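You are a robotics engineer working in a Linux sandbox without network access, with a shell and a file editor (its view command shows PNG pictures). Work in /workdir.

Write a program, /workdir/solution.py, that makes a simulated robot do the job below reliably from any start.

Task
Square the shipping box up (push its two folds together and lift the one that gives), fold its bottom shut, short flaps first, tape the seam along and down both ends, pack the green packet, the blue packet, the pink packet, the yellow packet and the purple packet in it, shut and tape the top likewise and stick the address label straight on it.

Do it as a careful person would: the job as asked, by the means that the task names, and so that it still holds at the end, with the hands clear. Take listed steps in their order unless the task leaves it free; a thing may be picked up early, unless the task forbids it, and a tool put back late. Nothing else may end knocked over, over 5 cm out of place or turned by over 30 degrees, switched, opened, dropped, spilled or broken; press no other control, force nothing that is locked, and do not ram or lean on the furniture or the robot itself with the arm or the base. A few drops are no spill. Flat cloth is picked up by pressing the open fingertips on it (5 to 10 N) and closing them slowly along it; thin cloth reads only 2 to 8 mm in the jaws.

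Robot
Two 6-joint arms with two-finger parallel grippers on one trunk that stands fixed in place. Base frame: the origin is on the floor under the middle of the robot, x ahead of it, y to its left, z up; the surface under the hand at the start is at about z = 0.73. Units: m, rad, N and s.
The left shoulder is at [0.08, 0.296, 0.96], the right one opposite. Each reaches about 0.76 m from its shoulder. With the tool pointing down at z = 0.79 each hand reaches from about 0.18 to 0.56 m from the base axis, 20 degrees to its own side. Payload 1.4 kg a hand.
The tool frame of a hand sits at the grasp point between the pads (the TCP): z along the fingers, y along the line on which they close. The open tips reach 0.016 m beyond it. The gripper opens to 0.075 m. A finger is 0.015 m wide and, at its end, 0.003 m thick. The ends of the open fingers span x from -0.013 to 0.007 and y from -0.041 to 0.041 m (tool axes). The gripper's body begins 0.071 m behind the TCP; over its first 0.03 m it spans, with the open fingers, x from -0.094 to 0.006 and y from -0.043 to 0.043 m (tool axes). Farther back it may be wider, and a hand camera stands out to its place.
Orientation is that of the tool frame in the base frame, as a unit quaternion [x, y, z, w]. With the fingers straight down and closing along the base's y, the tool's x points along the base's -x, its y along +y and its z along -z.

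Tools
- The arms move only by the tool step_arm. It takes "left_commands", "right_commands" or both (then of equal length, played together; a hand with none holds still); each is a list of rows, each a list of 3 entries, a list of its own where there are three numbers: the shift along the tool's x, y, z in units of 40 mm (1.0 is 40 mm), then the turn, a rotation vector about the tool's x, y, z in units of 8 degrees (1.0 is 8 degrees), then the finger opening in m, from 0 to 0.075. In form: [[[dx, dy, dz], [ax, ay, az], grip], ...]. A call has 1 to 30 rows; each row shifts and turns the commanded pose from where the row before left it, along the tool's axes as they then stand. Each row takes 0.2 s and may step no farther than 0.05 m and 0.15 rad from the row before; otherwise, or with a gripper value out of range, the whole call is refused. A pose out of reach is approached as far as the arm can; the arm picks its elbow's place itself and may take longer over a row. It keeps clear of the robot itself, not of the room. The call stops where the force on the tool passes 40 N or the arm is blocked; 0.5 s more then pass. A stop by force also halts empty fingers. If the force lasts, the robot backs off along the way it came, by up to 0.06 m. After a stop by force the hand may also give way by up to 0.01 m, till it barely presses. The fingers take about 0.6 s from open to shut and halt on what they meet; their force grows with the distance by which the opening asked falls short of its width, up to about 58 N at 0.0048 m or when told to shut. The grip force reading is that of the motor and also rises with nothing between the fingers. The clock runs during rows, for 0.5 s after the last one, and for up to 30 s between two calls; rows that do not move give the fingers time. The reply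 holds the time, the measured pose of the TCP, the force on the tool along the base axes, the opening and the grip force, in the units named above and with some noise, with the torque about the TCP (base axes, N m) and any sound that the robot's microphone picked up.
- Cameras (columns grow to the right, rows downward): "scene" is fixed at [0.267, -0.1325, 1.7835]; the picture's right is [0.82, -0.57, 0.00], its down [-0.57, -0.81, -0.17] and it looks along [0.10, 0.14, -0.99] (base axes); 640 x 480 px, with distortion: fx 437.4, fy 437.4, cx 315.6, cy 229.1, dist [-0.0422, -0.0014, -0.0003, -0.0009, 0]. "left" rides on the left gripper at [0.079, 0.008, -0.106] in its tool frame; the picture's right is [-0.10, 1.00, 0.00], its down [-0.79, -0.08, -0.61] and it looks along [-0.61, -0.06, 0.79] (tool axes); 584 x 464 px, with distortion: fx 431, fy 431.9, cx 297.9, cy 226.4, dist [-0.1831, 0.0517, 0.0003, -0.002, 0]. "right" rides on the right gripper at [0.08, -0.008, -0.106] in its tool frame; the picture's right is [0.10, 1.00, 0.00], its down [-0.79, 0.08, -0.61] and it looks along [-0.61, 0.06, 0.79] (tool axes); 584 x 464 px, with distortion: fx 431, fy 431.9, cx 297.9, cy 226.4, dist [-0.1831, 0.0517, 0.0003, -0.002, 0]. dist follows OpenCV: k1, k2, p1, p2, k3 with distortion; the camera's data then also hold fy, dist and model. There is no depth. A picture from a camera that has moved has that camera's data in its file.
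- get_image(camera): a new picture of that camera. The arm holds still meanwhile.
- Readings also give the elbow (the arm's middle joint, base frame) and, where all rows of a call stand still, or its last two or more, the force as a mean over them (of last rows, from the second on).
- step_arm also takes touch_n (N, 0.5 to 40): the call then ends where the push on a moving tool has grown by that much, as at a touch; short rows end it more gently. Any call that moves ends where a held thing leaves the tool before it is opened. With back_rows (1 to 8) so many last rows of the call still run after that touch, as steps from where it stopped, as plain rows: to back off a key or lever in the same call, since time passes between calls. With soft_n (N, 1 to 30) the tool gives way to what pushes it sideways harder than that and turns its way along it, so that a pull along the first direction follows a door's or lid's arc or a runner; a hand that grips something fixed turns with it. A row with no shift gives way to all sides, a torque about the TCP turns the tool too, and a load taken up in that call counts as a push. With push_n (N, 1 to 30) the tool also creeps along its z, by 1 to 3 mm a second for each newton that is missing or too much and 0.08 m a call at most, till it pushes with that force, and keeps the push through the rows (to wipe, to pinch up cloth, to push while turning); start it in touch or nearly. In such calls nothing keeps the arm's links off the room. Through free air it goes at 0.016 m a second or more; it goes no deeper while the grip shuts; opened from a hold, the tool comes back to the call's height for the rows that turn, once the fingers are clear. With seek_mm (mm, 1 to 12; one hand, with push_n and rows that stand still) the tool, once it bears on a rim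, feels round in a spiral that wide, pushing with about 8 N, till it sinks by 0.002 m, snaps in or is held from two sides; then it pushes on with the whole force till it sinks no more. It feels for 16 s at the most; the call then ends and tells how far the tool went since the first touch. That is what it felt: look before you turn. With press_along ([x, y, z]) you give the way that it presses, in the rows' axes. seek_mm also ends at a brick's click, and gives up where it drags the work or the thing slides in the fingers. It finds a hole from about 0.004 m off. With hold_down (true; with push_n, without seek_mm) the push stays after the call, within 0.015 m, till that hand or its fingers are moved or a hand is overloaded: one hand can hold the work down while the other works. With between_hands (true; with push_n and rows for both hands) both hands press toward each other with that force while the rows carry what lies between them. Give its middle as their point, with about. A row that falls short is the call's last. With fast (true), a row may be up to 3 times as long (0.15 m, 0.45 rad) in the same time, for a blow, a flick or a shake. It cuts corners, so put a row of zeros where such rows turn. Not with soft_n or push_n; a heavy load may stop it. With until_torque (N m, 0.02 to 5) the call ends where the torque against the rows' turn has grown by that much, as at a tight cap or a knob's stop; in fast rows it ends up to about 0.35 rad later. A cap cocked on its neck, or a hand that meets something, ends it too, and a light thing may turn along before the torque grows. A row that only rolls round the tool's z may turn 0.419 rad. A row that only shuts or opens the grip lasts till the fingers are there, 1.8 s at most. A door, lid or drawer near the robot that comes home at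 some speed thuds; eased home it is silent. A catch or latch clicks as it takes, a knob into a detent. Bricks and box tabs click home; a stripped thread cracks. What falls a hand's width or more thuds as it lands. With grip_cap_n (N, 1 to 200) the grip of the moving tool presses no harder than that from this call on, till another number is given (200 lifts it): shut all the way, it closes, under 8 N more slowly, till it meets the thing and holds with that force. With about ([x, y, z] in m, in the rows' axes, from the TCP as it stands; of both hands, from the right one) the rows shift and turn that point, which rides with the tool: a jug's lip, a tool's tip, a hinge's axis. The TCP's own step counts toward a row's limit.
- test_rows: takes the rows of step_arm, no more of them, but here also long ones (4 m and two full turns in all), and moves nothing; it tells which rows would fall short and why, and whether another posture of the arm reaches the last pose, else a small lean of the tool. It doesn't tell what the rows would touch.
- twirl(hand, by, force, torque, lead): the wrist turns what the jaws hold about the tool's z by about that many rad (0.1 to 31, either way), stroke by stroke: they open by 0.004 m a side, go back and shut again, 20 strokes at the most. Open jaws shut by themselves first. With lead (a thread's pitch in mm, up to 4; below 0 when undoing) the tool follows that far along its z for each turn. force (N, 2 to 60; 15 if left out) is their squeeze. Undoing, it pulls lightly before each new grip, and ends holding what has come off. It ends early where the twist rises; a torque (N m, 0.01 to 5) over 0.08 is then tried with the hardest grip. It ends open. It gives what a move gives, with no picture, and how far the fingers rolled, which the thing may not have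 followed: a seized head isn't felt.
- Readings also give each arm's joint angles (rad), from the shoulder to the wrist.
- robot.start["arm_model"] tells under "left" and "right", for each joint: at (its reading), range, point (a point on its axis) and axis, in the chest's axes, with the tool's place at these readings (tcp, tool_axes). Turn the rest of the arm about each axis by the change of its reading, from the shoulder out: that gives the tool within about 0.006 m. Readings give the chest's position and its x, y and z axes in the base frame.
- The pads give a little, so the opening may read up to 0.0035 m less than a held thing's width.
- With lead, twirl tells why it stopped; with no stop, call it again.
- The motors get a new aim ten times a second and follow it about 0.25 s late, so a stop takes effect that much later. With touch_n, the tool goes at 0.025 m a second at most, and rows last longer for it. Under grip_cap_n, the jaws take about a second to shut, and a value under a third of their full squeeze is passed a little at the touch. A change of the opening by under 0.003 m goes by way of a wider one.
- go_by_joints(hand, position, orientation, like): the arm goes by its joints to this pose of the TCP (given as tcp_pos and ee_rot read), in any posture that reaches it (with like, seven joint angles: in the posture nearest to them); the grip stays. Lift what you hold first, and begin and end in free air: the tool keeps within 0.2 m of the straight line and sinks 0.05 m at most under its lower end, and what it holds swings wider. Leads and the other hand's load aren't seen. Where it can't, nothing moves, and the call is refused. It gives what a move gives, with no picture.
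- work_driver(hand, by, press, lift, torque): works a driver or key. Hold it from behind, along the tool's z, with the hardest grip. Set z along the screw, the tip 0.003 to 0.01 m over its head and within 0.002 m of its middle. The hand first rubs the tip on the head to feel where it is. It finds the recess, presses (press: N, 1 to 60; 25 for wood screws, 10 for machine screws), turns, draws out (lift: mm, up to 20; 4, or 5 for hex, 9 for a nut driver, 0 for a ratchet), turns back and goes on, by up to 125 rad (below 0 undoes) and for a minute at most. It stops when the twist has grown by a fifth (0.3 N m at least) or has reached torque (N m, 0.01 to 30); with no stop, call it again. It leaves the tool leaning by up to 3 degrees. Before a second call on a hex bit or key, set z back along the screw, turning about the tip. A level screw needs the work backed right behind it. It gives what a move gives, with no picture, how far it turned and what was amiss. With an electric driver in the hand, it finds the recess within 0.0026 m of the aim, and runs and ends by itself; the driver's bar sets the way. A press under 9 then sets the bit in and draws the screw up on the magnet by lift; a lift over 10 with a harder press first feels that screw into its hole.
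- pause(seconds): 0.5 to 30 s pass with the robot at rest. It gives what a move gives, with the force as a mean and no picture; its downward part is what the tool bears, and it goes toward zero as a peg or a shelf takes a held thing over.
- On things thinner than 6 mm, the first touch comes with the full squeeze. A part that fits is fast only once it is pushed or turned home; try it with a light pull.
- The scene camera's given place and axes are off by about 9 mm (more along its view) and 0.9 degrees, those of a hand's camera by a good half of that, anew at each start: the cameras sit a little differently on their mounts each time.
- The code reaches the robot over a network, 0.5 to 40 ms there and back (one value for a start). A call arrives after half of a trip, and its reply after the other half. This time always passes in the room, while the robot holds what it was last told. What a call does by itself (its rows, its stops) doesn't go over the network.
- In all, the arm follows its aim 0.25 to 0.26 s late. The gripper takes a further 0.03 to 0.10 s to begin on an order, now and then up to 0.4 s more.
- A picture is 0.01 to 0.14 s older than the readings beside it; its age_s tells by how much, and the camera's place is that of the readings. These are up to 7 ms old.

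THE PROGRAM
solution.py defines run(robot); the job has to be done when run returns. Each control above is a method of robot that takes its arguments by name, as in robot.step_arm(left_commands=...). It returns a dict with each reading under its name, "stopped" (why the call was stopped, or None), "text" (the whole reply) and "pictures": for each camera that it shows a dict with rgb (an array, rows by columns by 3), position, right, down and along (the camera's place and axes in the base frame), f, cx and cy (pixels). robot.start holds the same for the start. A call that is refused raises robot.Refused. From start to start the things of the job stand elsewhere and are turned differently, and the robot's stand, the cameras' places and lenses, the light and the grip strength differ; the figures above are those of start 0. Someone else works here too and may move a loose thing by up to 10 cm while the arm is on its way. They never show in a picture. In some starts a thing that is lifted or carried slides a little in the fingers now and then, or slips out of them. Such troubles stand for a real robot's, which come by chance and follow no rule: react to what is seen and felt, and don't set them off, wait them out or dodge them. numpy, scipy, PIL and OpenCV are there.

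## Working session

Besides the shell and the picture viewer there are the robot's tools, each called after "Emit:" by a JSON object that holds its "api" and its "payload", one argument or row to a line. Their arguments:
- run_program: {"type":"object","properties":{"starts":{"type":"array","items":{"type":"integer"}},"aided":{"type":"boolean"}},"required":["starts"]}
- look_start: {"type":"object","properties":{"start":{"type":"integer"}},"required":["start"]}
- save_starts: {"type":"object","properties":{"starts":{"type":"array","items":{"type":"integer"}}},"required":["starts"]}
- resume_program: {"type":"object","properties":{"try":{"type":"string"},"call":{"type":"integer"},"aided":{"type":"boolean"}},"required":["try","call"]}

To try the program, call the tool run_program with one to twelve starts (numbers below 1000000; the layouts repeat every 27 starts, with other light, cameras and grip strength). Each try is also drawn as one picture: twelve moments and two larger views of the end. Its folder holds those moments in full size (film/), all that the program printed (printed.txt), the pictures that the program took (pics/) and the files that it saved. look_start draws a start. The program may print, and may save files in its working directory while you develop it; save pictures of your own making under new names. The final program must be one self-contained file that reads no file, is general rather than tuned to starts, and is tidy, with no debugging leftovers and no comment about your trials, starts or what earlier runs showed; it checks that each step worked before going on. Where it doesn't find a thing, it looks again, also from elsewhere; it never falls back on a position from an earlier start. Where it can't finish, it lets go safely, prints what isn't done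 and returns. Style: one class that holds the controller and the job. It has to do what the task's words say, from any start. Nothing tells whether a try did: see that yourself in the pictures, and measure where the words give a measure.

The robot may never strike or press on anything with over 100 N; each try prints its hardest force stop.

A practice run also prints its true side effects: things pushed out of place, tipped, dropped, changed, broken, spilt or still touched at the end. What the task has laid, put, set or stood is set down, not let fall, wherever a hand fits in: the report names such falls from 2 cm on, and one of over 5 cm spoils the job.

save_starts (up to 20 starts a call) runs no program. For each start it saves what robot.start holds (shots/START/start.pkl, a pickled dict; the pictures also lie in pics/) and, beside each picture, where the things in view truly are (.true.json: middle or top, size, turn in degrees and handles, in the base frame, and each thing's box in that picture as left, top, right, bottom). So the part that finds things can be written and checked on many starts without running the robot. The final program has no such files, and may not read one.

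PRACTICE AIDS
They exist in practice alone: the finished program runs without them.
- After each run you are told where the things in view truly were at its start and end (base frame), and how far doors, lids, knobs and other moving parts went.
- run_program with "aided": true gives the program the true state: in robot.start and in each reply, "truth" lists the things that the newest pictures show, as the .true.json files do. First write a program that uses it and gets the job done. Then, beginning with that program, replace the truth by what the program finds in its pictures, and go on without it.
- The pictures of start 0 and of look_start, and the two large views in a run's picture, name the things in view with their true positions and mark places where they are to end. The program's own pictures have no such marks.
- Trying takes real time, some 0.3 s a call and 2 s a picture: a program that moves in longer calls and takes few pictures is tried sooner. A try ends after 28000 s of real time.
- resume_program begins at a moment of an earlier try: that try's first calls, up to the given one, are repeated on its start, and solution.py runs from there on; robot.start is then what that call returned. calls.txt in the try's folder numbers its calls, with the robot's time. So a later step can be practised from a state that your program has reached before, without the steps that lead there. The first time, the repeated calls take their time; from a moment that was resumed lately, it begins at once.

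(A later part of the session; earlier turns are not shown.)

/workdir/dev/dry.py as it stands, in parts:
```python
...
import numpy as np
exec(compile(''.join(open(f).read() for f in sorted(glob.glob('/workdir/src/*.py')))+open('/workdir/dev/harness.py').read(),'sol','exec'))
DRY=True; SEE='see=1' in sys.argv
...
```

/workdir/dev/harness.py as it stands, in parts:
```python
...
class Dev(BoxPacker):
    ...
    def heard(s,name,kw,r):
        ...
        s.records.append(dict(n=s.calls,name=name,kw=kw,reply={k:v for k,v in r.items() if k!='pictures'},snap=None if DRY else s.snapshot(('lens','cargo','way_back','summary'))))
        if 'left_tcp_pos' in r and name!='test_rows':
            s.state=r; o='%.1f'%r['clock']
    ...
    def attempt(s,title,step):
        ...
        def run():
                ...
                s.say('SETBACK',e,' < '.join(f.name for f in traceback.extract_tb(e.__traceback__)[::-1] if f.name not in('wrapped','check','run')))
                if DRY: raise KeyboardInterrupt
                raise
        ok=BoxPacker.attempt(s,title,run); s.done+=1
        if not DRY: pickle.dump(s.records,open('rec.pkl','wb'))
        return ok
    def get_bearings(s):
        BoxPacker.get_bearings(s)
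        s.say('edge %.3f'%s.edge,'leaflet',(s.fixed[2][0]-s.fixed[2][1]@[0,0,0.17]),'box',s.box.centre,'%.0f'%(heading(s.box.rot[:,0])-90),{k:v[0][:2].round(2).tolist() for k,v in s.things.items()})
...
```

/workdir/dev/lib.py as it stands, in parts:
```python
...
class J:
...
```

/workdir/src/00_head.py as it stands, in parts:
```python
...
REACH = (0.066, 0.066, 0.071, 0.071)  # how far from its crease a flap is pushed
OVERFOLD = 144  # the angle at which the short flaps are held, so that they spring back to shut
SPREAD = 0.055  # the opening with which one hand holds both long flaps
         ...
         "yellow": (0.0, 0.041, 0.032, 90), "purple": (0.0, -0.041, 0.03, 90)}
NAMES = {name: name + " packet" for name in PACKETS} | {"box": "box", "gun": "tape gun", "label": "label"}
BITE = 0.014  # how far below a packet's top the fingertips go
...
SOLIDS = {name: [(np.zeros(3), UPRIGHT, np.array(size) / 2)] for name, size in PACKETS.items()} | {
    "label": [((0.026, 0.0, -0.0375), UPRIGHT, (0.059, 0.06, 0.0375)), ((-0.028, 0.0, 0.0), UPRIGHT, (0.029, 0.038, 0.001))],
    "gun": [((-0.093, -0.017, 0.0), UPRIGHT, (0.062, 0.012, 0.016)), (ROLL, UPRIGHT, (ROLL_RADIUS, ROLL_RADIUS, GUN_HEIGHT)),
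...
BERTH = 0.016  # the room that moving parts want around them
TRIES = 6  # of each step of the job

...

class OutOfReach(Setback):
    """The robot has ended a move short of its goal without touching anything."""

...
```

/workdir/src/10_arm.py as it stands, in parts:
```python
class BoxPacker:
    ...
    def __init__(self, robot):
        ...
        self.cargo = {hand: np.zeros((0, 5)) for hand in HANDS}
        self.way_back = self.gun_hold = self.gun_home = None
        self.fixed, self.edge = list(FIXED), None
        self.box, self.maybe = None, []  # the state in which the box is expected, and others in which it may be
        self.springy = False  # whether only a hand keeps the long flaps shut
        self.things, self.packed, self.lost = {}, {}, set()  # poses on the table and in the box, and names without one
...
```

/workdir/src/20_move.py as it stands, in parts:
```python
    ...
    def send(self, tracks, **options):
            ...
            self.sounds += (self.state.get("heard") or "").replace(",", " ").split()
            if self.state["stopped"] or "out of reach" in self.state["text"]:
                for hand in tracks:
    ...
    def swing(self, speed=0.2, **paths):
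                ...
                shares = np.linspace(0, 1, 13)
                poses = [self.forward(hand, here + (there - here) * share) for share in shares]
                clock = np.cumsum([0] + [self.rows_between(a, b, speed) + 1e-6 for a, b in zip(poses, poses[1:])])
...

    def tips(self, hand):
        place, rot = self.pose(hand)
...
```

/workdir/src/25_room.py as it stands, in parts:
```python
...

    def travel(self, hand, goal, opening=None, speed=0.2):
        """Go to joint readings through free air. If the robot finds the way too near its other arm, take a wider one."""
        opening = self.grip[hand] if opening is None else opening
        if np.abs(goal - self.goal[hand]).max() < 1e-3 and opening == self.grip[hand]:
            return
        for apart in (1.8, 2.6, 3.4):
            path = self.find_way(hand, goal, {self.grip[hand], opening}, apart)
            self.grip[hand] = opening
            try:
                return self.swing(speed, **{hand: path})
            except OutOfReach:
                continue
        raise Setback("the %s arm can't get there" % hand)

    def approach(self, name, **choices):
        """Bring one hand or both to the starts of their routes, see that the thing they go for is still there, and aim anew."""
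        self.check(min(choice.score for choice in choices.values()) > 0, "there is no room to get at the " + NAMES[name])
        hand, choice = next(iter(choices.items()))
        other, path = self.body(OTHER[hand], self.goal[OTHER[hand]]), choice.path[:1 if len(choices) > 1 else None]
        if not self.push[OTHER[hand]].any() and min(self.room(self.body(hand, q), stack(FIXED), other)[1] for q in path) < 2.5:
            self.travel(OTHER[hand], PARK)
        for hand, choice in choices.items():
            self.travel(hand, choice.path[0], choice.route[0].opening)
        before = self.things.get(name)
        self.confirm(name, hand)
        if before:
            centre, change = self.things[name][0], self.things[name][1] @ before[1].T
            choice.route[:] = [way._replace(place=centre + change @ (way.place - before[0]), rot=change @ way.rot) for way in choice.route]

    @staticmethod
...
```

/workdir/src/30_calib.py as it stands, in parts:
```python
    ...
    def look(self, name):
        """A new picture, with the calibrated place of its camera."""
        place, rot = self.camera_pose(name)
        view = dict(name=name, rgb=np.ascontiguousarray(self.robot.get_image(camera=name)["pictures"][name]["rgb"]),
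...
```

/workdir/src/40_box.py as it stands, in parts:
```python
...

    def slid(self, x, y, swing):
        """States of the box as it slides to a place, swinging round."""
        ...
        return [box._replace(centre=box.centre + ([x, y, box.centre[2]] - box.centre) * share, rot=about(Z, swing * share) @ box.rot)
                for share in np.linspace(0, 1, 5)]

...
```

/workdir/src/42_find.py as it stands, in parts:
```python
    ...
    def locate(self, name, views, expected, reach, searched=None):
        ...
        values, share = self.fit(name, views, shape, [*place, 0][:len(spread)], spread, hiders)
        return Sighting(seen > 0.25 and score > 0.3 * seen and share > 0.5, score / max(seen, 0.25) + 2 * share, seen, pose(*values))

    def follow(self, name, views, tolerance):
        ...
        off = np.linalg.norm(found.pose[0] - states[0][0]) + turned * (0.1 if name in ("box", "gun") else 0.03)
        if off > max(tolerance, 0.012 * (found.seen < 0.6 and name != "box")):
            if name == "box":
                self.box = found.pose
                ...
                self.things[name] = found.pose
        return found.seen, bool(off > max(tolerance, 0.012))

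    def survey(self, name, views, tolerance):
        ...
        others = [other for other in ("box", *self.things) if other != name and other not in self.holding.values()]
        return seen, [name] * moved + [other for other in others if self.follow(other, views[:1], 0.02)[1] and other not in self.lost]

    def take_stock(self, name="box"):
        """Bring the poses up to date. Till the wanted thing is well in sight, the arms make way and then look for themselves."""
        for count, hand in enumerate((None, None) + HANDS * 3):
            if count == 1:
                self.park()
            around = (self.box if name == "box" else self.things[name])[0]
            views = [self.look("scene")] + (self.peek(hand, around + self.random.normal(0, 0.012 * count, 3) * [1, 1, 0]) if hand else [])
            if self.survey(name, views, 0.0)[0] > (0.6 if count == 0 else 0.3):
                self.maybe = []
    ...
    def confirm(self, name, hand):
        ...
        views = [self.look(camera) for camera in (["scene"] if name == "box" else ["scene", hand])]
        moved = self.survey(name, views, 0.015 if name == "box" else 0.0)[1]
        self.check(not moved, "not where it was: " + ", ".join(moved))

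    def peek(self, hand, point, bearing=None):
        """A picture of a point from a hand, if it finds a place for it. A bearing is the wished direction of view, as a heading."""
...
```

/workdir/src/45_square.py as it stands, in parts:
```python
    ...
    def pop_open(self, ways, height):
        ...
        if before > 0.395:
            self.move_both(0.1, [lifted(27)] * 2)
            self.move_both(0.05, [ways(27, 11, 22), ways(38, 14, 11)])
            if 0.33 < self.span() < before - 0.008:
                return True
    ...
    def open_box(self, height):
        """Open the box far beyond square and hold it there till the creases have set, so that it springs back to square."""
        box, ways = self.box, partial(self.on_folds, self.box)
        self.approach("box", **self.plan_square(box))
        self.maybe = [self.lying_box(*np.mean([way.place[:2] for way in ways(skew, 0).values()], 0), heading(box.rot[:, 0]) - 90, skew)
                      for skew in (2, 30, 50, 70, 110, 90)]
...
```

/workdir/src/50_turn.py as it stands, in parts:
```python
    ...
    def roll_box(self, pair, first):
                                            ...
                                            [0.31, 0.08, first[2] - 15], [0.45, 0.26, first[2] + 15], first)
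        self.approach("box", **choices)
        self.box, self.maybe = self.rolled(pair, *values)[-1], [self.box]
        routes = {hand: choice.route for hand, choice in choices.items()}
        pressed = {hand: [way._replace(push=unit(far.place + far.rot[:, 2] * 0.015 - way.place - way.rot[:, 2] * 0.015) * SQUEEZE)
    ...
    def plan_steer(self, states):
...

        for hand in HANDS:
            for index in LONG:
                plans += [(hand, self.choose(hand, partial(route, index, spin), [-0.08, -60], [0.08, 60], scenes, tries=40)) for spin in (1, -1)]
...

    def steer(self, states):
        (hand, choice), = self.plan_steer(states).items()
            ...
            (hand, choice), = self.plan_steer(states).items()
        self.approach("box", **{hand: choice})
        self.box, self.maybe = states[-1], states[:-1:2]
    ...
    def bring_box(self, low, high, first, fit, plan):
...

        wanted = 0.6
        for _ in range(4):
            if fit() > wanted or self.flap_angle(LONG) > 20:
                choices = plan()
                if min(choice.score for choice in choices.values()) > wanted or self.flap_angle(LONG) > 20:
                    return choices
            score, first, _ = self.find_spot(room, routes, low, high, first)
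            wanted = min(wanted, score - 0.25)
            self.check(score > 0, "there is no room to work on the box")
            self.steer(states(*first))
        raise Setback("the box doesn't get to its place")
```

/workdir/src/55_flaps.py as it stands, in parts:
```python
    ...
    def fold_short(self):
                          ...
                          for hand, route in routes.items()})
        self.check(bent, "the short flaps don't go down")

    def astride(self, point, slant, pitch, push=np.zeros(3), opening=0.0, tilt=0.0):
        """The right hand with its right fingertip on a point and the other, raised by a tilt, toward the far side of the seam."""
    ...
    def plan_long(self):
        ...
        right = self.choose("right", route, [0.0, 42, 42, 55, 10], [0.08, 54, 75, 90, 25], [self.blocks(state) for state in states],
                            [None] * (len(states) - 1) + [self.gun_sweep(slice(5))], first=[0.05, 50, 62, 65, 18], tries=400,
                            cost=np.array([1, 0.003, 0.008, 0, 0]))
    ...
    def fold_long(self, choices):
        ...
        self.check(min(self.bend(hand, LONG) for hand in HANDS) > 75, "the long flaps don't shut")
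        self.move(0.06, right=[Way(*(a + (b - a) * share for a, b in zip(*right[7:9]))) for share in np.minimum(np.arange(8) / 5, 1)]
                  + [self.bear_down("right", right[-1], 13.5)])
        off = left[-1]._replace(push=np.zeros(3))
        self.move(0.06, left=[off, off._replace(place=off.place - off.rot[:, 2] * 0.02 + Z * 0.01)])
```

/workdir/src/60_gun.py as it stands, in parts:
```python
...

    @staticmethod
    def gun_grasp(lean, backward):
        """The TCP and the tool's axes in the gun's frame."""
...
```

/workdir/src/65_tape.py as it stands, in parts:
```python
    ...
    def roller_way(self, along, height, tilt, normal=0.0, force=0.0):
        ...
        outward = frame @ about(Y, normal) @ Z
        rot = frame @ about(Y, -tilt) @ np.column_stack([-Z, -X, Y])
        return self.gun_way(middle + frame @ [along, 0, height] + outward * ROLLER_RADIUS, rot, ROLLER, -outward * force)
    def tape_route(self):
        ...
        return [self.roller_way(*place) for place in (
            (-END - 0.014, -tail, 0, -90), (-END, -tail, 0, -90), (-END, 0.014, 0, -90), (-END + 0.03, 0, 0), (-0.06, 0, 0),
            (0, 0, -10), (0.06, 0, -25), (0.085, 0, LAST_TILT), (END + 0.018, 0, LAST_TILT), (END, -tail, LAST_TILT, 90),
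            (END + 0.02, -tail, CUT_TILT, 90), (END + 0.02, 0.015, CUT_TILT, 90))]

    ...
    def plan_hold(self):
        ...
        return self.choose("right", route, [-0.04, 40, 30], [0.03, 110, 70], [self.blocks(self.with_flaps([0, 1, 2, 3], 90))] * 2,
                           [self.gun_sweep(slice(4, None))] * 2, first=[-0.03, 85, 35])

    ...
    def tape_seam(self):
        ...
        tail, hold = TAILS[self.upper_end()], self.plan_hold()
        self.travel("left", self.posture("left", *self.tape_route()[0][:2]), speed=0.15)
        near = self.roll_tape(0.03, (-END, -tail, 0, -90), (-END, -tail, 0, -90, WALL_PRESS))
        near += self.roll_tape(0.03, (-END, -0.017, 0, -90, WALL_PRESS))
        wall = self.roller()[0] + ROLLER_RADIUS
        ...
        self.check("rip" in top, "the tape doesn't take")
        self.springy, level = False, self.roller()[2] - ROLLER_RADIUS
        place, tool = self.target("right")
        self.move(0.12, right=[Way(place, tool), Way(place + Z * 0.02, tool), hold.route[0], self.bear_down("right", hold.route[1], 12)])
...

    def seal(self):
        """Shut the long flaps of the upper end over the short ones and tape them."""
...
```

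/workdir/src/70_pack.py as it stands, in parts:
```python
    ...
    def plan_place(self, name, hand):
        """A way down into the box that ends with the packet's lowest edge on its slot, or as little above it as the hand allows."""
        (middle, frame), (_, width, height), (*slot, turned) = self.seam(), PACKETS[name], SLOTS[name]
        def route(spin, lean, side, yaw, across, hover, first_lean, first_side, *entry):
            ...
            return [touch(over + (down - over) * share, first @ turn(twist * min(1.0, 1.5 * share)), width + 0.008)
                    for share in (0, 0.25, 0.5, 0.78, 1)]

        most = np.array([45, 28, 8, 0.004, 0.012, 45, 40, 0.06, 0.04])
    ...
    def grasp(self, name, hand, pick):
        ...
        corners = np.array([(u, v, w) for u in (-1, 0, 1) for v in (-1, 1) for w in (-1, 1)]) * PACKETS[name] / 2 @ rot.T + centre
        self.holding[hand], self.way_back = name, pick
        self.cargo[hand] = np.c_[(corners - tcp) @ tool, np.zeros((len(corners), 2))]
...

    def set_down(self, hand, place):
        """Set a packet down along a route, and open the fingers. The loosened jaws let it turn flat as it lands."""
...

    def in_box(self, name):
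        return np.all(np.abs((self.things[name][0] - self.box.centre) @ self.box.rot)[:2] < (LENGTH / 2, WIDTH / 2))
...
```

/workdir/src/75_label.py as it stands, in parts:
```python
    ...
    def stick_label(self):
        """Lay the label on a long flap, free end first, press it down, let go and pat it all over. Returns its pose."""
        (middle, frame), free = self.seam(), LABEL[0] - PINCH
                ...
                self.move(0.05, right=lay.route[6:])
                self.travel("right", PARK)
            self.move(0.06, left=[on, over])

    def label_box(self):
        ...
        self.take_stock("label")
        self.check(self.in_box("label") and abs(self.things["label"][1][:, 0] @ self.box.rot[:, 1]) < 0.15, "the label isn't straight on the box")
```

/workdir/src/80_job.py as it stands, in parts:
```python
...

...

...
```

```bash
cd /workdir && cat > /tmp/a.py <<'EOF'
exec(open('dev/recs.py').read())
R='runs/055_start9'; rec=records(R); d=at(R,623,rec)
c,G=d.things['label']; print('label',c,heading(G[:,0]),'purple',d.things['purple'][0],heading(d.things['purple'][1][:,0]))
for q,t in((d.joints('right'),'actual'),(d.goal['right'],'goal')):
    b=d.body('right',q,0.072); g=d.gaps(b[:,:3],stack(placed(SOLIDS['label'],c,G)))-b[:,3]; p,T=d.forward('right',q+d.offset['right'])[:2]
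    for k in np.argsort(g)[:3]: print(t,'gap %.3f'%g[k],'tool',(b[k,:3]-p)@T,'in label frame',(b[k,:3]-c)@G)
ims=[]
for n in (621,622,632,640):
    try: dd=at(R,n,rec); v=view(R,n,dd,rec)
    except Exception as e: print(n,e); continue
    im=(255*(v['rgb']/255)**0.55).astype('u1'); s=2; im=cv2.resize(im,None,fx=s,fy=s,interpolation=cv2.INTER_CUBIC)
    P=dd.project(v,dd.edge_points(placed(SOLIDS['label'],c,G)+placed(SOLIDS['purple'],*dd.things['purple']),0.006)[0]); P=P[(P>0).all(1)]
    for p in P: cv2.circle(im,tuple(((p+.5)*s).astype(int)),1,(0,255,0),-1)
    lo=np.maximum((P.min(0)-25)*s,0).astype(int); hi=((P.max(0)+25)*s).astype(int); ims.append(im[lo[1]:hi[1],lo[0]:hi[0],::-1])
sheet(ims,420)
EOF
python3 /tmp/a.py
```

```text
label [ 0.478 -0.196  0.805] 0.5542280434864305 purple [ 0.391 -0.197  0.742] 75.99894067825774
actual gap 0.002 tool [ 0.005  0.058 -0.04 ] in label frame [-0.05  -0.029  0.003]
actual gap 0.012 tool [-0.017  0.058 -0.04 ] in label frame [-0.055 -0.046 -0.009]
actual gap 0.013 tool [ 0.005  0.048 -0.02 ] in label frame [-0.055 -0.015 -0.014]
goal gap 0.006 tool [ 0.005  0.058 -0.04 ] in label frame [-0.039 -0.038 -0.007]
goal gap 0.007 tool [ 0.005  0.036 -0.055] in label frame [-0.063 -0.037  0.004]
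goal gap 0.007 tool [ 0.005  0.064 -0.055] in label frame [-0.037 -0.047  0.006]
```

View /workdir/v/m.png

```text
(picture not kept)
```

```bash
cd /workdir && cp -r src /tmp/src_055 && cat > /tmp/ed.py <<'EOF'
import glob
def sub(f,a,b,n=1):
    f=glob.glob('/workdir/src/%s*'%f)[0]; s=open(f).read(); assert s.count(a)>=1,(f,a); assert n is None or s.count(a)==n,(f,a,s.count(a)); open(f,'w').write(s.replace(a,b))
def cut(f,a,z,b):
    "replace from a up to (not including) z"
    f=glob.glob('/workdir/src/%s*'%f)[0]; s=open(f).read(); i=s.index(a); k=s.index(z,i+1) if z else len(s); open(f,'w').write(s[:i]+b+s[k:])
EOF
cp /tmp/ed.py dev/ed.py; cat > /tmp/e1.py <<'EOF'
exec(open('/workdir/dev/ed.py').read())
# head
sub('00','((-0.028, 0.0, 0.0), UPRIGHT, (0.029, 0.038, 0.001))]','((-0.028, 0.0, -0.013), UPRIGHT, (0.029, 0.038, 0.015))]')
sub('00','NAMES = {name','''# The hand can't set packets down at the long walls, so it pushes them there by opening its fingers beside them.
# The fingertips' steps are given as a place across the seam, a height and an opening.
SHOVES = {"green": ((-0.03, 0.05, 0.0), (-0.03, 0.017, 0.0), (-0.015, 0.017, 0.03), (-0.008, 0.017, OPEN), (-0.008, 0.05, 0.06)),
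          "blue": ((0.004, 0.05, 0.0), (0.004, 0.017, 0.0), (0.002, 0.017, 0.03), (0.0, 0.017, 0.06), (0.0, 0.05, 0.05))}
NAMES = {name''')
sub('00','''class OutOfReach(Setback):
    """The robot has ended a move short of its goal without touching anything."""''','''class Halted(Setback):
    """The robot has ended a move early without touching anything."""''')
sub('00','''        self.way_back = self.gun_hold = self.gun_home = None
''','''        self.way_back = self.gun_hold = self.gun_home = None
        self.hold_down = None  # the waypoint at which the right hand keeps the long flaps shut
        self.veer = 0.0  # by how much the gun turns from the seam toward its far end, to stay in reach
''')
sub('00','OVERFOLD = 144','SPRUNG = 50  # the angle to which long flaps spring back\nOVERFOLD = 144')
# motion
cut('20','            if self.state["stopped"] or "out of reach"','    @staticmethod\n    def rows_between','''            self.heed_stop(tracks)

    def heed_stop(self, moved):
        """A stop takes the strain off both arms. An arm that only sags under its load may be taken for blocked."""
        stop = self.state["stopped"]
        if not stop and "out of reach" not in self.state["text"]:
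            return
        near = all(np.linalg.norm(self.pose(hand)[0] - self.target(hand)[0]) < 0.04 for hand in moved)
        for hand in HANDS if stop else moved:
            jac, load = self.wrench_map(hand, self.joints(hand))
            self.goal[hand], self.aim[hand] = self.joints(hand), self.joints(hand) + jac @ load / STIFFNESS
            self.lead[hand], self.push[hand] = np.zeros(6), np.zeros(6)
            self.adrift.add(hand)
        raise Setback(stop) if stop and not ("blocked" in stop and near) else Halted(stop or "a pose is out of reach")

    def resync(self):
        """After a stop the robot's aim is known only roughly. Set it anew, and take up the hold on the flaps again."""
        for hand in sorted(self.adrift):
            place, rot = self.forward(hand, self.aim[hand])[:2]
            back = np.array(self.state["chest axes"]).T @ self.base[0].T
            place = self.state["chest position"] + back @ (place - self.base[1])
            with suppress(self.robot.Refused):
                self.state = self.robot.go_by_joints(hand=hand, position=place.tolist(),
                                                     orientation=Rotation.from_matrix(back @ rot).as_quat().tolist(),
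                                                     like=self.state[hand + "_joint angles"])
                if not self.state["stopped"]:
                    self.adrift.discard(hand)
        if self.hold_down and not self.push["right"].any():
            self.move(0.06, right=self.hold_down)

''')
sub('20','''    def tips(self, hand):''','''    def free_hands(self):
        return HANDS[:1] if self.hold_down else HANDS

    def tips(self, hand):''')
# room
cut('25','    def travel(','    @staticmethod\n    def check','''    def travel(self, hand, goal, opening=None, speed=0.2):
        """Go to joint readings through free air. If the robot finds the way too near its other arm, take a wider one."""
        opening = self.grip[hand] if opening is None else opening
        if np.abs(goal - self.goal[hand]).max() < 1e-3 and opening == self.grip[hand]:
            return
        for apart in (1.8, 2.2, 2.8, 3.4):
            self.resync()
            path = self.find_way(hand, goal, {self.grip[hand], opening}, apart)
            self.grip[hand] = opening
            with suppress(Halted):
                return self.swing(speed, **{hand: path})
        raise Setback("the %s arm can't get there" % hand)

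    def approach(self, name, **choices):
        """Bring one hand or both to the starts of their routes, see that the thing they go for is still there, and aim anew."""
        self.check(min(choice.score for choice in choices.values()) > 0, "there is no room to get at the " + NAMES[name])
        hand, choice = next(iter(choices.items()))
        other, path = self.body(OTHER[hand], self.goal[OTHER[hand]]), choice.path[:1 if len(choices) > 1 else None]
        if min(self.room(self.body(hand, q), stack(FIXED), other)[1] for q in path) < 2.5:
            self.park(OTHER[hand])
        for hand, choice in choices.items():
            self.travel(hand, choice.path[0], choice.route[0].opening)
        before = self.pose_of(name)
        self.confirm(name, hand)
        centre, change = self.pose_of(name)[0], self.pose_of(name)[1] @ before[1].T
        for choice in choices.values():
            choice.route[:] = [way._replace(place=centre + change @ (way.place - before[0]), rot=change @ way.rot) for way in choice.route]

''')
# cameras
sub('30','''        """A new picture, with the calibrated place of its camera."""
''','''        """A new picture, with the calibrated place of its camera. A hand first comes to rest."""
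        if name in HANDS:
            self.state = self.robot.pause(seconds=0.5)
''')
# finding
sub('42','''        return Sighting(seen > 0.25 and score > 0.3 * seen and share > 0.5, score / max(seen, 0.25) + 2 * share, seen, pose(*values))
''','''        merit = score / max(seen, 0.25) + 2 * share
        return Sighting(seen > 0.25 and score > 0.05 * seen and share > 0.5 and merit > 1.35, merit, seen, pose(*values))

    def pose_of(self, name):
        return self.box if name == "box" else self.things[name]
''')
sub('42','''        if off > max(tolerance, 0.012 * (found.seen < 0.6 and name != "box")):
''','''        if off > (0.012 if found.seen < 0.6 and (tolerance or name != "box") else tolerance):
''')
sub('42','bool(off > max(tolerance, 0.012))','bool(off > 0.025)')
sub('42','self.follow(other, views[:1], 0.02)','self.follow(other, views[:1], 0.007)')
sub('42','''        for count, hand in enumerate((None, None) + HANDS * 3):''','''        for count, hand in enumerate((None, None) + self.free_hands() * 3):''')
sub('42','''            around = (self.box if name == "box" else self.things[name])[0]
            views = [self.look("scene")] + (self.peek(hand, around + self.random.normal(0, 0.012 * count, 3) * [1, 1, 0]) if hand else [])
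''','''            around = self.pose_of(name)[0] + self.random.normal(0, 0.012 * count, 3) * [1, 1, 0]
            views = [self.look("scene")] + (self.peek(hand, around) if hand else [])
''')
sub('42','0.015 if name == "box" else 0.0','0.004 if name == "box" else 0.0')
cut('42','    def peek(',None,'''    def peek(self, hand, point, nearest=0.22):
        """A picture of a point from a hand, if it finds a place from which the point shows above its fingers."""
        self.park(OTHER[hand])
        scene, (eye, lens), other = self.blocks(), self.mount[hand], self.body(OTHER[hand], self.goal[OTHER[hand]])
        ahead = heading(point - ARM_ROOT * [1, SIDE[hand], 1])

        def judge(floor, yaw, pitch, roll, distance):
            sight = about(Z, yaw) @ about(Y, 90 + pitch) @ about(Z, roll)
            place, tool = point - sight[:, 2] * distance, sight @ about(X, -13) @ lens.T
            hidden = self.first_hit(place, (point + 0.1 * (place - point))[None], scene)[0] < 1
            score, route, path = self.rate(hand, [Way(place - tool @ eye, tool, self.grip[hand])], [scene], [other], floor)
            return score - hidden, route, path

        choice = self.best_of(judge, [ahead - 45, 35, -180, nearest], [ahead + 45, 85, 180, nearest + 0.15], enough=1.4)
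        if choice.score < 0.7:
            return []
        self.travel(hand, choice.path[0])
        return [self.look(hand)]

    def park(self, *hands):
        """Move some hands, or both, out of the way, unless they are holding the flaps."""
        for hand in sorted(set(hands or HANDS) & set(self.free_hands()), key=lambda hand: -self.pose(hand)[0][2]):
            self.travel(hand, PARK)
''')
# squaring
sub('45','''            self.move_both(0.1, [lifted(27)] * 2)
            self.move_both(0.05, [ways(27, 11, 22), ways(38, 14, 11)])
''','''            self.move_both(0.06, [lifted(27)] * 2 + [ways(27, 11, 22), ways(38, 14, 11)])
''')
sub('45','''        box, ways = self.box, partial(self.on_folds, self.box)
        self.approach("box", **self.plan_square(box))
''','''        self.approach("box", **self.plan_square(self.box))
        box, ways = self.box, partial(self.on_folds, self.box)
''')
sub('40','''    def slid(self, x, y, swing):''','''    def slid(self, x, y, swing, shares=(0, 0.25, 0.5, 0.75, 1)):''')
sub('40','for share in np.linspace(0, 1, 5)]','for share in shares]')
# turning
sub('50','''        self.approach("box", **choices)
        self.box, self.maybe = self.rolled(pair, *values)[-1], [self.box]
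''','''        self.carry_box(choices, self.rolled(pair, *values)[-1])

    def carry_box(self, choices, result):
        """Squeeze the box between both hands and take it along their routes."""
        self.approach("box", **choices)
        self.box, self.maybe = result, [self.box]
''')
cut('50','    def steer(','        self.approach("box", **{hand: choice})','''    def steer(self, x, y, swing):
        """Slide the box to a place, swinging it round: by an upright long flap, or else between both hands."""
        if self.flap_angle(LONG) > 20:
            states = self.slid(x, y, swing, ROLLING)
            return self.carry_box(self.plan_roll(LONG, states), states[-1])
        states = self.slid(x, y, swing)
        (hand, choice), = self.plan_steer(states).items()
        if choice.score < 0.5:
            states = self.slid(*states[2].centre[:2], swing / 2)
            (hand, choice), = self.plan_steer(states).items()
''')
cut('50','        wanted = 0.6',None,'''        wanted = 0.6
        for _ in range(4):
            if fit() > wanted:
                choices = plan()
                if min(choice.score for choice in choices.values()) > wanted:
                    return choices
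            score, first, _ = self.find_spot(room, routes, low, high, first)
            wanted = min(wanted, score - 0.25)
            self.check(score > 0, "there is no room to work on the box")
            self.steer(*first[:2], first[2] - heading(self.seam()[1][:, 0]))
        raise Setback("the box doesn't get to its place")
''')
# flaps
sub('55','''        self.check(bent, "the short flaps don't go down")
''','''        self.check(bent, "the short flaps don't go down")
        self.take_stock()
''')
sub('55','''        self.move(0.06, right=[Way(*(a + (b - a) * share for a, b in zip(*right[7:9]))) for share in np.minimum(np.arange(8) / 5, 1)]
                  + [self.bear_down("right", right[-1], 13.5)])
''','''        hold = self.bear_down("right", right[-1], 13.5)
        self.move(0.06, right=[Way(*(a + (b - a) * share for a, b in zip(*right[7:9]))) for share in np.minimum(np.arange(8) / 5, 1)] + [hold])
        self.hold_down = hold
''')
sub('55','self.gun_sweep(slice(5))','self.gun_sweep(slice(6))')
# taping
sub('65','''        rot = frame @ about(Y, -tilt) @''','''        rot = frame @ about(Z, self.veer * np.clip(along / END, 0, 1)) @ about(Y, -tilt) @''')
sub('65','''            (-END - 0.014, -tail, 0, -90), (-END, -tail, 0, -90), (-END, 0.014, 0, -90), (-END + 0.03, 0, 0), (-0.06, 0, 0),
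            (0, 0, -10), (0.06, 0, -25), (0.085, 0, LAST_TILT), (END + 0.018, 0, LAST_TILT), (END, -tail, LAST_TILT, 90),
''','''            (-END - 0.014, 0.05, 0, -90), (-END - 0.014, -tail, 0, -90), (-END, -tail, 0, -90), (-END, 0.014, 0, -90), (-END + 0.03, 0, 0),
            (-0.06, 0, 0), (0, 0, -10), (0.06, 0, -25), (0.085, 0, LAST_TILT), (END + 0.018, 0.01, LAST_TILT), (END, -tail, LAST_TILT, 90),
''')
sub('65','slice(4, None)','slice(5, None)')
sub('65','''        self.travel("left", self.posture("left", *self.tape_route()[0][:2]), speed=0.15)
''','''        self.travel("left", self.posture("left", *self.tape_route()[0][:2]), speed=0.15)
        self.move(0.08, left=self.tape_route()[1])
''')
sub('65','''        self.springy, level = False, self.roller()[2] - ROLLER_RADIUS
''','''        self.springy, self.hold_down, level = False, None, self.roller()[2] - ROLLER_RADIUS
''')
cut('65','    def seal(',None,'''    def ready_gun(self):
        self.stow_gun(self.box.centre[1] + 0.32)
        self.check(self.ready_grasp().score > 0.2, "the gun doesn't lie ready")

    def aim_tape(self):
        """See where the box has got to under the hand that holds it, and let the gun veer as far as its reach needs."""
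        views = self.peek("left", self.seam()[0] + Z * 0.005, 0.3)
        self.check(self.follow("box", views + [self.look("scene")], 0.0)[0] > 0.25, "the box isn't in sight")
        for self.veer in (0, 3, 6, 9):
            if self.tape_room() > 0.8:
                return
        if self.tape_room() < 0.3:
            self.hold_down = None
            raise Setback("the seam is out of the gun's reach")

    def seal(self):
        """Shut the long flaps of the upper end over the short ones and tape them."""
        if not self.hold_down:
            self.veer = 0
            self.fold_short()
            choices = self.bring_box([0.3, 0.03, 15], [0.47, 0.22, 50], ((0.37, 0.06, 29), (0.425, 0.08, 32))[self.upper_end()],
                                     self.tape_room, lambda: dict(self.plan_long(), hold=self.plan_hold()))
            self.ready_gun()
            self.fold_long({hand: choices[hand] for hand in ("right", "left")})
        self.aim_tape()
        self.ready_gun()
        self.take_gun(self.ready_grasp())
        self.tape_seam()
''')
# packing
sub('70','''        """A way down into the box that ends with the packet's lowest edge on its slot, or as little above it as the hand allows."""''',
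'''        """A way down into the box till the packet's lowest edge is on its slot, or as little above it as may be, and on to any shove."""''')
sub('70','''                    for share in (0, 0.25, 0.5, 0.78, 1)]
''','''                    for share in (0, 0.25, 0.5, 0.78, 1)] + [
                touch(self.inside(0, *step[:2]), frame @ about(Y, -lean) @ leaning(0, 0, spin), step[2]) for step in SHOVES.get(name, ())]
''')
sub('70','''            for hand in HANDS:
                ahead =''','''            for hand in self.free_hands():
                ahead =''')
cut('70','    def set_down(','    def in_box(','''    def set_down(self, hand, route):
        """Set a packet down along a route, and open the fingers. The loosened jaws let it turn flat as it lands."""
        self.travel(hand, self.posture(hand, *route[0][:2]))
        way_in = [way._replace(opening=0.0) for way in route]
        self.move(0.12, **{hand: way_in[:-1]})
        self.check(self.state[hand + "_finger_gap"] > 0.015, "a packet has slipped out of the fingers")
        self.move(0.04, 1, dict(grip_cap_n=4), **{hand: way_in[-1]})
        self.let_go(hand)
        self.move(0.1, 2, dict(grip_cap_n=200), **{hand: route[-1]})

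''')
sub('70','self.holding[hand], self.way_back = name, pick','self.holding[hand], self.way_back = name, pick.route')
cut('70','        for _ in range(4):\n            picks',None,'''        for drags in range(5):
            picks = {hand: self.plan_pick(name, hand, self.things[name]) for hand in places}
            hand = max(picks, key=lambda hand: min(picks[hand].score, places[hand].score + 0.2))
            if picks[hand].score > 0.5 or drags == 4:
                break
            self.drag(name, lambda pose: max(self.plan_pick(name, hand, pose, tries=24).score for hand in places))
        self.park(OTHER[hand])
        self.grasp(name, hand, picks[hand])
        way_in, shove, (along, across, height, turned) = places[hand].route[:5], places[hand].route[5:], SLOTS[name]
        self.set_down(hand, way_in)
        across = np.sign(across) * ((WIDTH - PACKETS[name][1]) / 2 - 0.002) if shove else across
        self.things[name] = self.inside(along, across, height + PACKETS[name][2] / 2), self.seam()[1] @ about(Z, turned)
        if shove:
            self.move(0.08, 2, **{hand: [way_in[3], shove[0]]})
            self.move(0.05, 2, **{hand: shove[1:-1]})
        self.move(0.14, **{hand: (shove[-1:] or way_in[3:4]) + way_in[2::-1]})
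        self.park(hand)

    def pack(self, name):
        """See a packet into the box. The flaps may hide it there; then it counts as packed if it isn't anywhere else."""
        self.take_stock()
        if not self.packed and not self.in_box(name):
            self.bring_box([0.32, 0.05, 68], [0.4, 0.2, 90], (0.35, 0.09, 80), self.pack_room, self.plan_short)
        if name in self.lost and not self.in_box(name):
            self.take_stock(name)
        if not self.in_box(name):
            self.fetch(name)
        self.lost.add(name)
        self.follow(name, [self.look("scene")], 0.0)
        self.lost.discard(name)
        self.check(self.in_box(name), "the %s isn't in the box" % NAMES[name])
        centre, rot = self.things.pop(name)
        self.packed[name] = (self.box.rot.T @ (centre - self.box.centre), self.box.rot.T @ rot)
''')
# label
sub('75','self.travel("right", PARK)\n','self.park("right")\n')
sub('75','''"the label isn't straight on the box")
''','''"the label isn't straight on the box")
        del self.things["label"]
''')
sub('75',' and pat it all over. Returns its pose."""',' and pat it all over."""')
# job
cut('80','    def recover(','    def work(','''    def recover(self, keep_hold=False):
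        """Take the strain off the arms, draw them back and clear them. The right hand may keep its hold on the flaps."""
        if not keep_hold or self.hold_down and np.linalg.norm(self.pose("right")[0] - self.hold_down.place) > 0.03:
            self.hold_down = None
        for hand, name in self.holding.items():
            if name in self.things and self.state[hand + "_finger_gap"] < 0.01:
                self.things[name] = np.r_[self.tips(hand)[:2], HEIGHTS[name]], self.things[name][1]
                self.lost.add(name)
                self.let_go(hand)
        with suppress(Setback):
            self.send({hand: [(self.joints(hand), 0.0 if self.holding[hand] else np.clip(self.state[hand + "_finger_gap"] + 0.008, 0.02, OPEN),
                               np.zeros(6))] * 5 for hand in self.free_hands()}, grip_cap_n=200)
        for hand in self.free_hands():
            place, rot = self.target(hand)
            if np.abs(self.goal[hand] - PARK).max() > 0.1:
                with suppress(Setback):
                    self.move(0.08, **{hand: Way(place - rot[:, 2] * 0.025 + Z * 0.02, rot)})
        if self.springy and not self.hold_down:
            self.box, self.springy = self.with_flaps(LONG, SPRUNG), False
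        self.clear_hands()

    def clear_hands(self):
        """Put down what the hands hold, and park them."""
        for hand in sorted(HANDS, key=lambda hand: self.holding[hand] is not None):
            if self.holding[hand] == "gun":
                self.lay_gun(*self.things["gun"])
            elif self.holding[hand] in PACKETS:
                self.set_down(hand, self.way_back)
            self.park(hand)

    def attempt(self, title, step):
        """Carry out a step; after a setback, recover and try it again. Returns whether it worked."""
        for count in range(TRIES):
            try:
                if count:
                    self.recover(keep_hold=count != 4)
                step()
                return True
            except Exception as trouble:
                print("%s: %s" % (title, trouble))
        with suppress(Exception):
            self.recover()
        return False

''')
sub('00','TRIES = 6','TRIES = 7')
EOF
python3 /tmp/e1.py && python3 - <<'EOF'
s=open('/workdir/dev/harness.py').read()
s=s.replace("""                if DRY: raise KeyboardInterrupt
                raise
""","""                if DRY: raise KeyboardInterrupt
                raise
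            except Exception:
                s.say('SETBACK CRASH',traceback.format_exc())
                if DRY: raise KeyboardInterrupt
                raise
""")
s=s.replace("if 'left_tcp_pos' in r and name!='test_rows':","if 'left_tcp_pos' in r and name=='pause' and kw['seconds']<1: s.state=r\n        elif 'left_tcp_pos' in r and name!='test_rows':")
open('/workdir/dev/harness.py','w').write(s)
EOF
cat dev/dry.py; grep -n "OutOfReach\|travel(.*PARK" src/*
```

```text
#!/usr/bin/env python3
"""dry.py [-v] layouts... : the whole job with an ideal fake robot and no perception; worlds from dev/worlds/N.pkl"""
import sys,os,pickle,glob,time
os.environ['OMP_NUM_THREADS']=os.environ['OPENBLAS_NUM_THREADS']='1'
import numpy as np
exec(compile(''.join(open(f).read() for f in sorted(glob.glob('/workdir/src/*.py')))+open('/workdir/dev/harness.py').read(),'sol','exec'))
DRY=True; SEE='see=1' in sys.argv
class Fake:
    class Refused(Exception): pass
    def __init__(s,start): s.start=start; s.t=0
    def reply(s):
        d=DEV[0]; r=dict(s.start,text='',stopped=None,clock=s.t,heard='rip, rip, rip')
        for h in HANDS: r[h+'_joint angles']=list(np.insert(d.goal[h],2,0)); r[h+'_finger_gap']=d.grip[h]
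        return r
    def step_arm(s,**k):
        s.t+=0.5+0.2*max(len(k.get(h+'_commands',[])) for h in HANDS); return s.reply()
    def pause(s,seconds): s.t+=seconds; return s.reply()
    def get_image(s,camera):
        d=DEV[0]; v=dict(zip(('place','rot'),d.camera_pose(camera)),name=camera); img=np.full((480,640,3) if camera=='scene' else (464,584,3),150,np.uint8)
        items=[('box',b) for b in d.panels(d.box)]+[(n,b) for n,(c,R) in d.packed.items() for b in placed(SOLIDS[n],d.box.centre+d.box.rot@c,d.box.rot@R)]
        items+=[(n,b) for n,p in d.things.items() if n not in d.holding.values() and n not in GONE for b in placed(OUTLINES[n],*(MOVED.get(n) or p))]
        faces=[]
        for n,(c,R,h) in items:
            col=np.array([240,240,240.]) if n=='label' else 130*np.exp(1.5*np.array([HUES[n][0],0,HUES[n][1]]))
            for ax in range(3):
                for sg in(1,-1):
                    P=c+(CORNERS[CORNERS[:,ax]==sg]*h)@R.T
                    if sg*R[:,ax]@(v['place']-P[0])>0: faces.append((P[:,2].max()+(n=='label')*0.002,P,col*(0.8+0.2*abs(R[2,ax]))))
        for _,P,col in sorted(faces,key=lambda f:f[0]):
            px=d.project(v,P)
            if (px!=-99).all(): cv2.fillConvexPoly(img,cv2.convexHull((px*8).astype(np.int32)),np.clip(col,0,255).tolist(),cv2.LINE_AA,3)
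        return dict(pictures={camera:dict(rgb=img)},text='')
MOVED={}; GONE=set()
class Seeing(Dev):
    def mark(s,n): Dev.mark(s,'%d_%s'%(s.layout,n))
    def check(s,c,t):
        if not c and not any(w in t for w in('missed','roller','feeder')): raise Setback(t)
class Dry(Dev):
    def take_stock(s,name='box'): s.maybe=[]; s.park()
    def confirm(s,*a): pass
    def look(s,*a): pass
    def locate(s,*a): return Sighting(False,0,1,None)
    def mark(s,n): Dev.mark(s,'%d_%s'%(s.layout,n))
    def check(s,c,t):
        if not c and not any(w in t for w in('missed','roller')): raise Setback(t)
def dry(i,first=1,seed=0):
    os.makedirs('/tmp/dry',exist_ok=True); os.chdir('/tmp/dry')
    start=pickle.load(open('/workdir/shots/0/start.pkl','rb')); f=Fake(start); d=(Seeing if SEE else Dry)(f); d.out=open('log%d.txt'%i,'w')
    W=pickle.load(open(f'/workdir/dev/worlds/{i}.pkl' if first==1 else f'ck_{i}_{first:02d}.pkl','rb'))
    d.__dict__.update({k:unplain(v) for k,v in W.items() if k in d.__dict__ and k not in d.SKIP}); d.layout=i; d.resumed=first; d.done=0; d.K=None; d.summary=[]; d.random=np.random.default_rng(seed)
    d.grey={n:np.float32([0,0,np.log(155)]) for n in d.lens}
    d.state=f.reply(); t=time.process_time()
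    try: d.work()
    except KeyboardInterrupt: pass
    except Exception: print(traceback.format_exc())
    d.mark('end')
    bad=[l.strip() for l in open('log%d.txt'%i) if 'SETBACK' in l]
    print('%2d'%i,'step',d.done,'%.0fs cpu %.0f'%(f.t,time.process_time()-t),'low:',' '.join('%s=%.2f'%x for x in d.summary if x[1]<0.6),*bad,flush=True)
if __name__=='__main__':
    A=[a for a in sys.argv[1:] if '=' not in a]; O=dict(a.split('=') for a in sys.argv[1:] if '=' in a)
    STOP=int(O.get('stop',99)); TRIES=1
    import builtins; _p=builtins.print
    def print(*a,**k):
        if not(a and isinstance(a[0],str) and a[0].startswith('The box is')): _p(*a,**k)
    for i in (map(int,A) if A else range(int(O.get('half',0)),27,2 if 'half' in O else 1)): dry(i,int(O.get('first',1)),int(O.get('seed',0)))
src/20_move.py:56:                raise Setback(self.state["stopped"]) if self.state["stopped"] else OutOfReach("a pose is out of reach")
src/25_room.py:206:            except OutOfReach:
src/25_room.py:216:            self.travel(OTHER[hand], PARK)
src/42_find.py:137:        self.travel(OTHER[hand], PARK)
src/42_find.py:143:            self.travel(hand, PARK)
src/70_pack.py:119:        self.travel(OTHER[hand], PARK)
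src/75_label.py:23:        self.travel("right", PARK, speed=0.15)
src/75_label.py:60:                self.travel("right", PARK)
src/80_job.py:29:            self.travel(hand, PARK)Traceback (most recent call last):
  File "/tmp/e1.py", line 12, in <module>
    sub('00','''        self.way_back = self.gun_hold = self.gun_home = None
    ~~~^^^^^^^^^^^^^^^^^^^^^^^^^^^^^^^^^^^^^^^^^^^^^^^^^^^^^^^^^^^^^^^^^^^^^
    ''','''        self.way_back = self.gun_hold = self.gun_home = None
    ^^^^^^^^^^^^^^^^^^^^^^^^^^^^^^^^^^^^^^^^^^^^^^^^^^^^^^^^^^^^^^^^^^^
            self.hold_down = None  # the waypoint at which the right hand keeps the long flaps shut
            ^^^^^^^^^^^^^^^^^^^^^^^^^^^^^^^^^^^^^^^^^^^^^^^^^^^^^^^^^^^^^^^^^^^^^^^^^^^^^^^^^^^^^^^
            self.veer = 0.0  # by how much the gun turns from the seam toward its far end, to stay in reach
            ^^^^^^^^^^^^^^^^^^^^^^^^^^^^^^^^^^^^^^^^^^^^^^^^^^^^^^^^^^^^^^^^^^^^^^^^^^^^^^^^^^^^^^^^^^^^^^^
    ''')
    ^^^^
  File "<string>", line 3, in sub
AssertionError: ('/workdir/src/00_head.py', '        self.way_back = self.gun_hold = self.gun_home = None\n')
```

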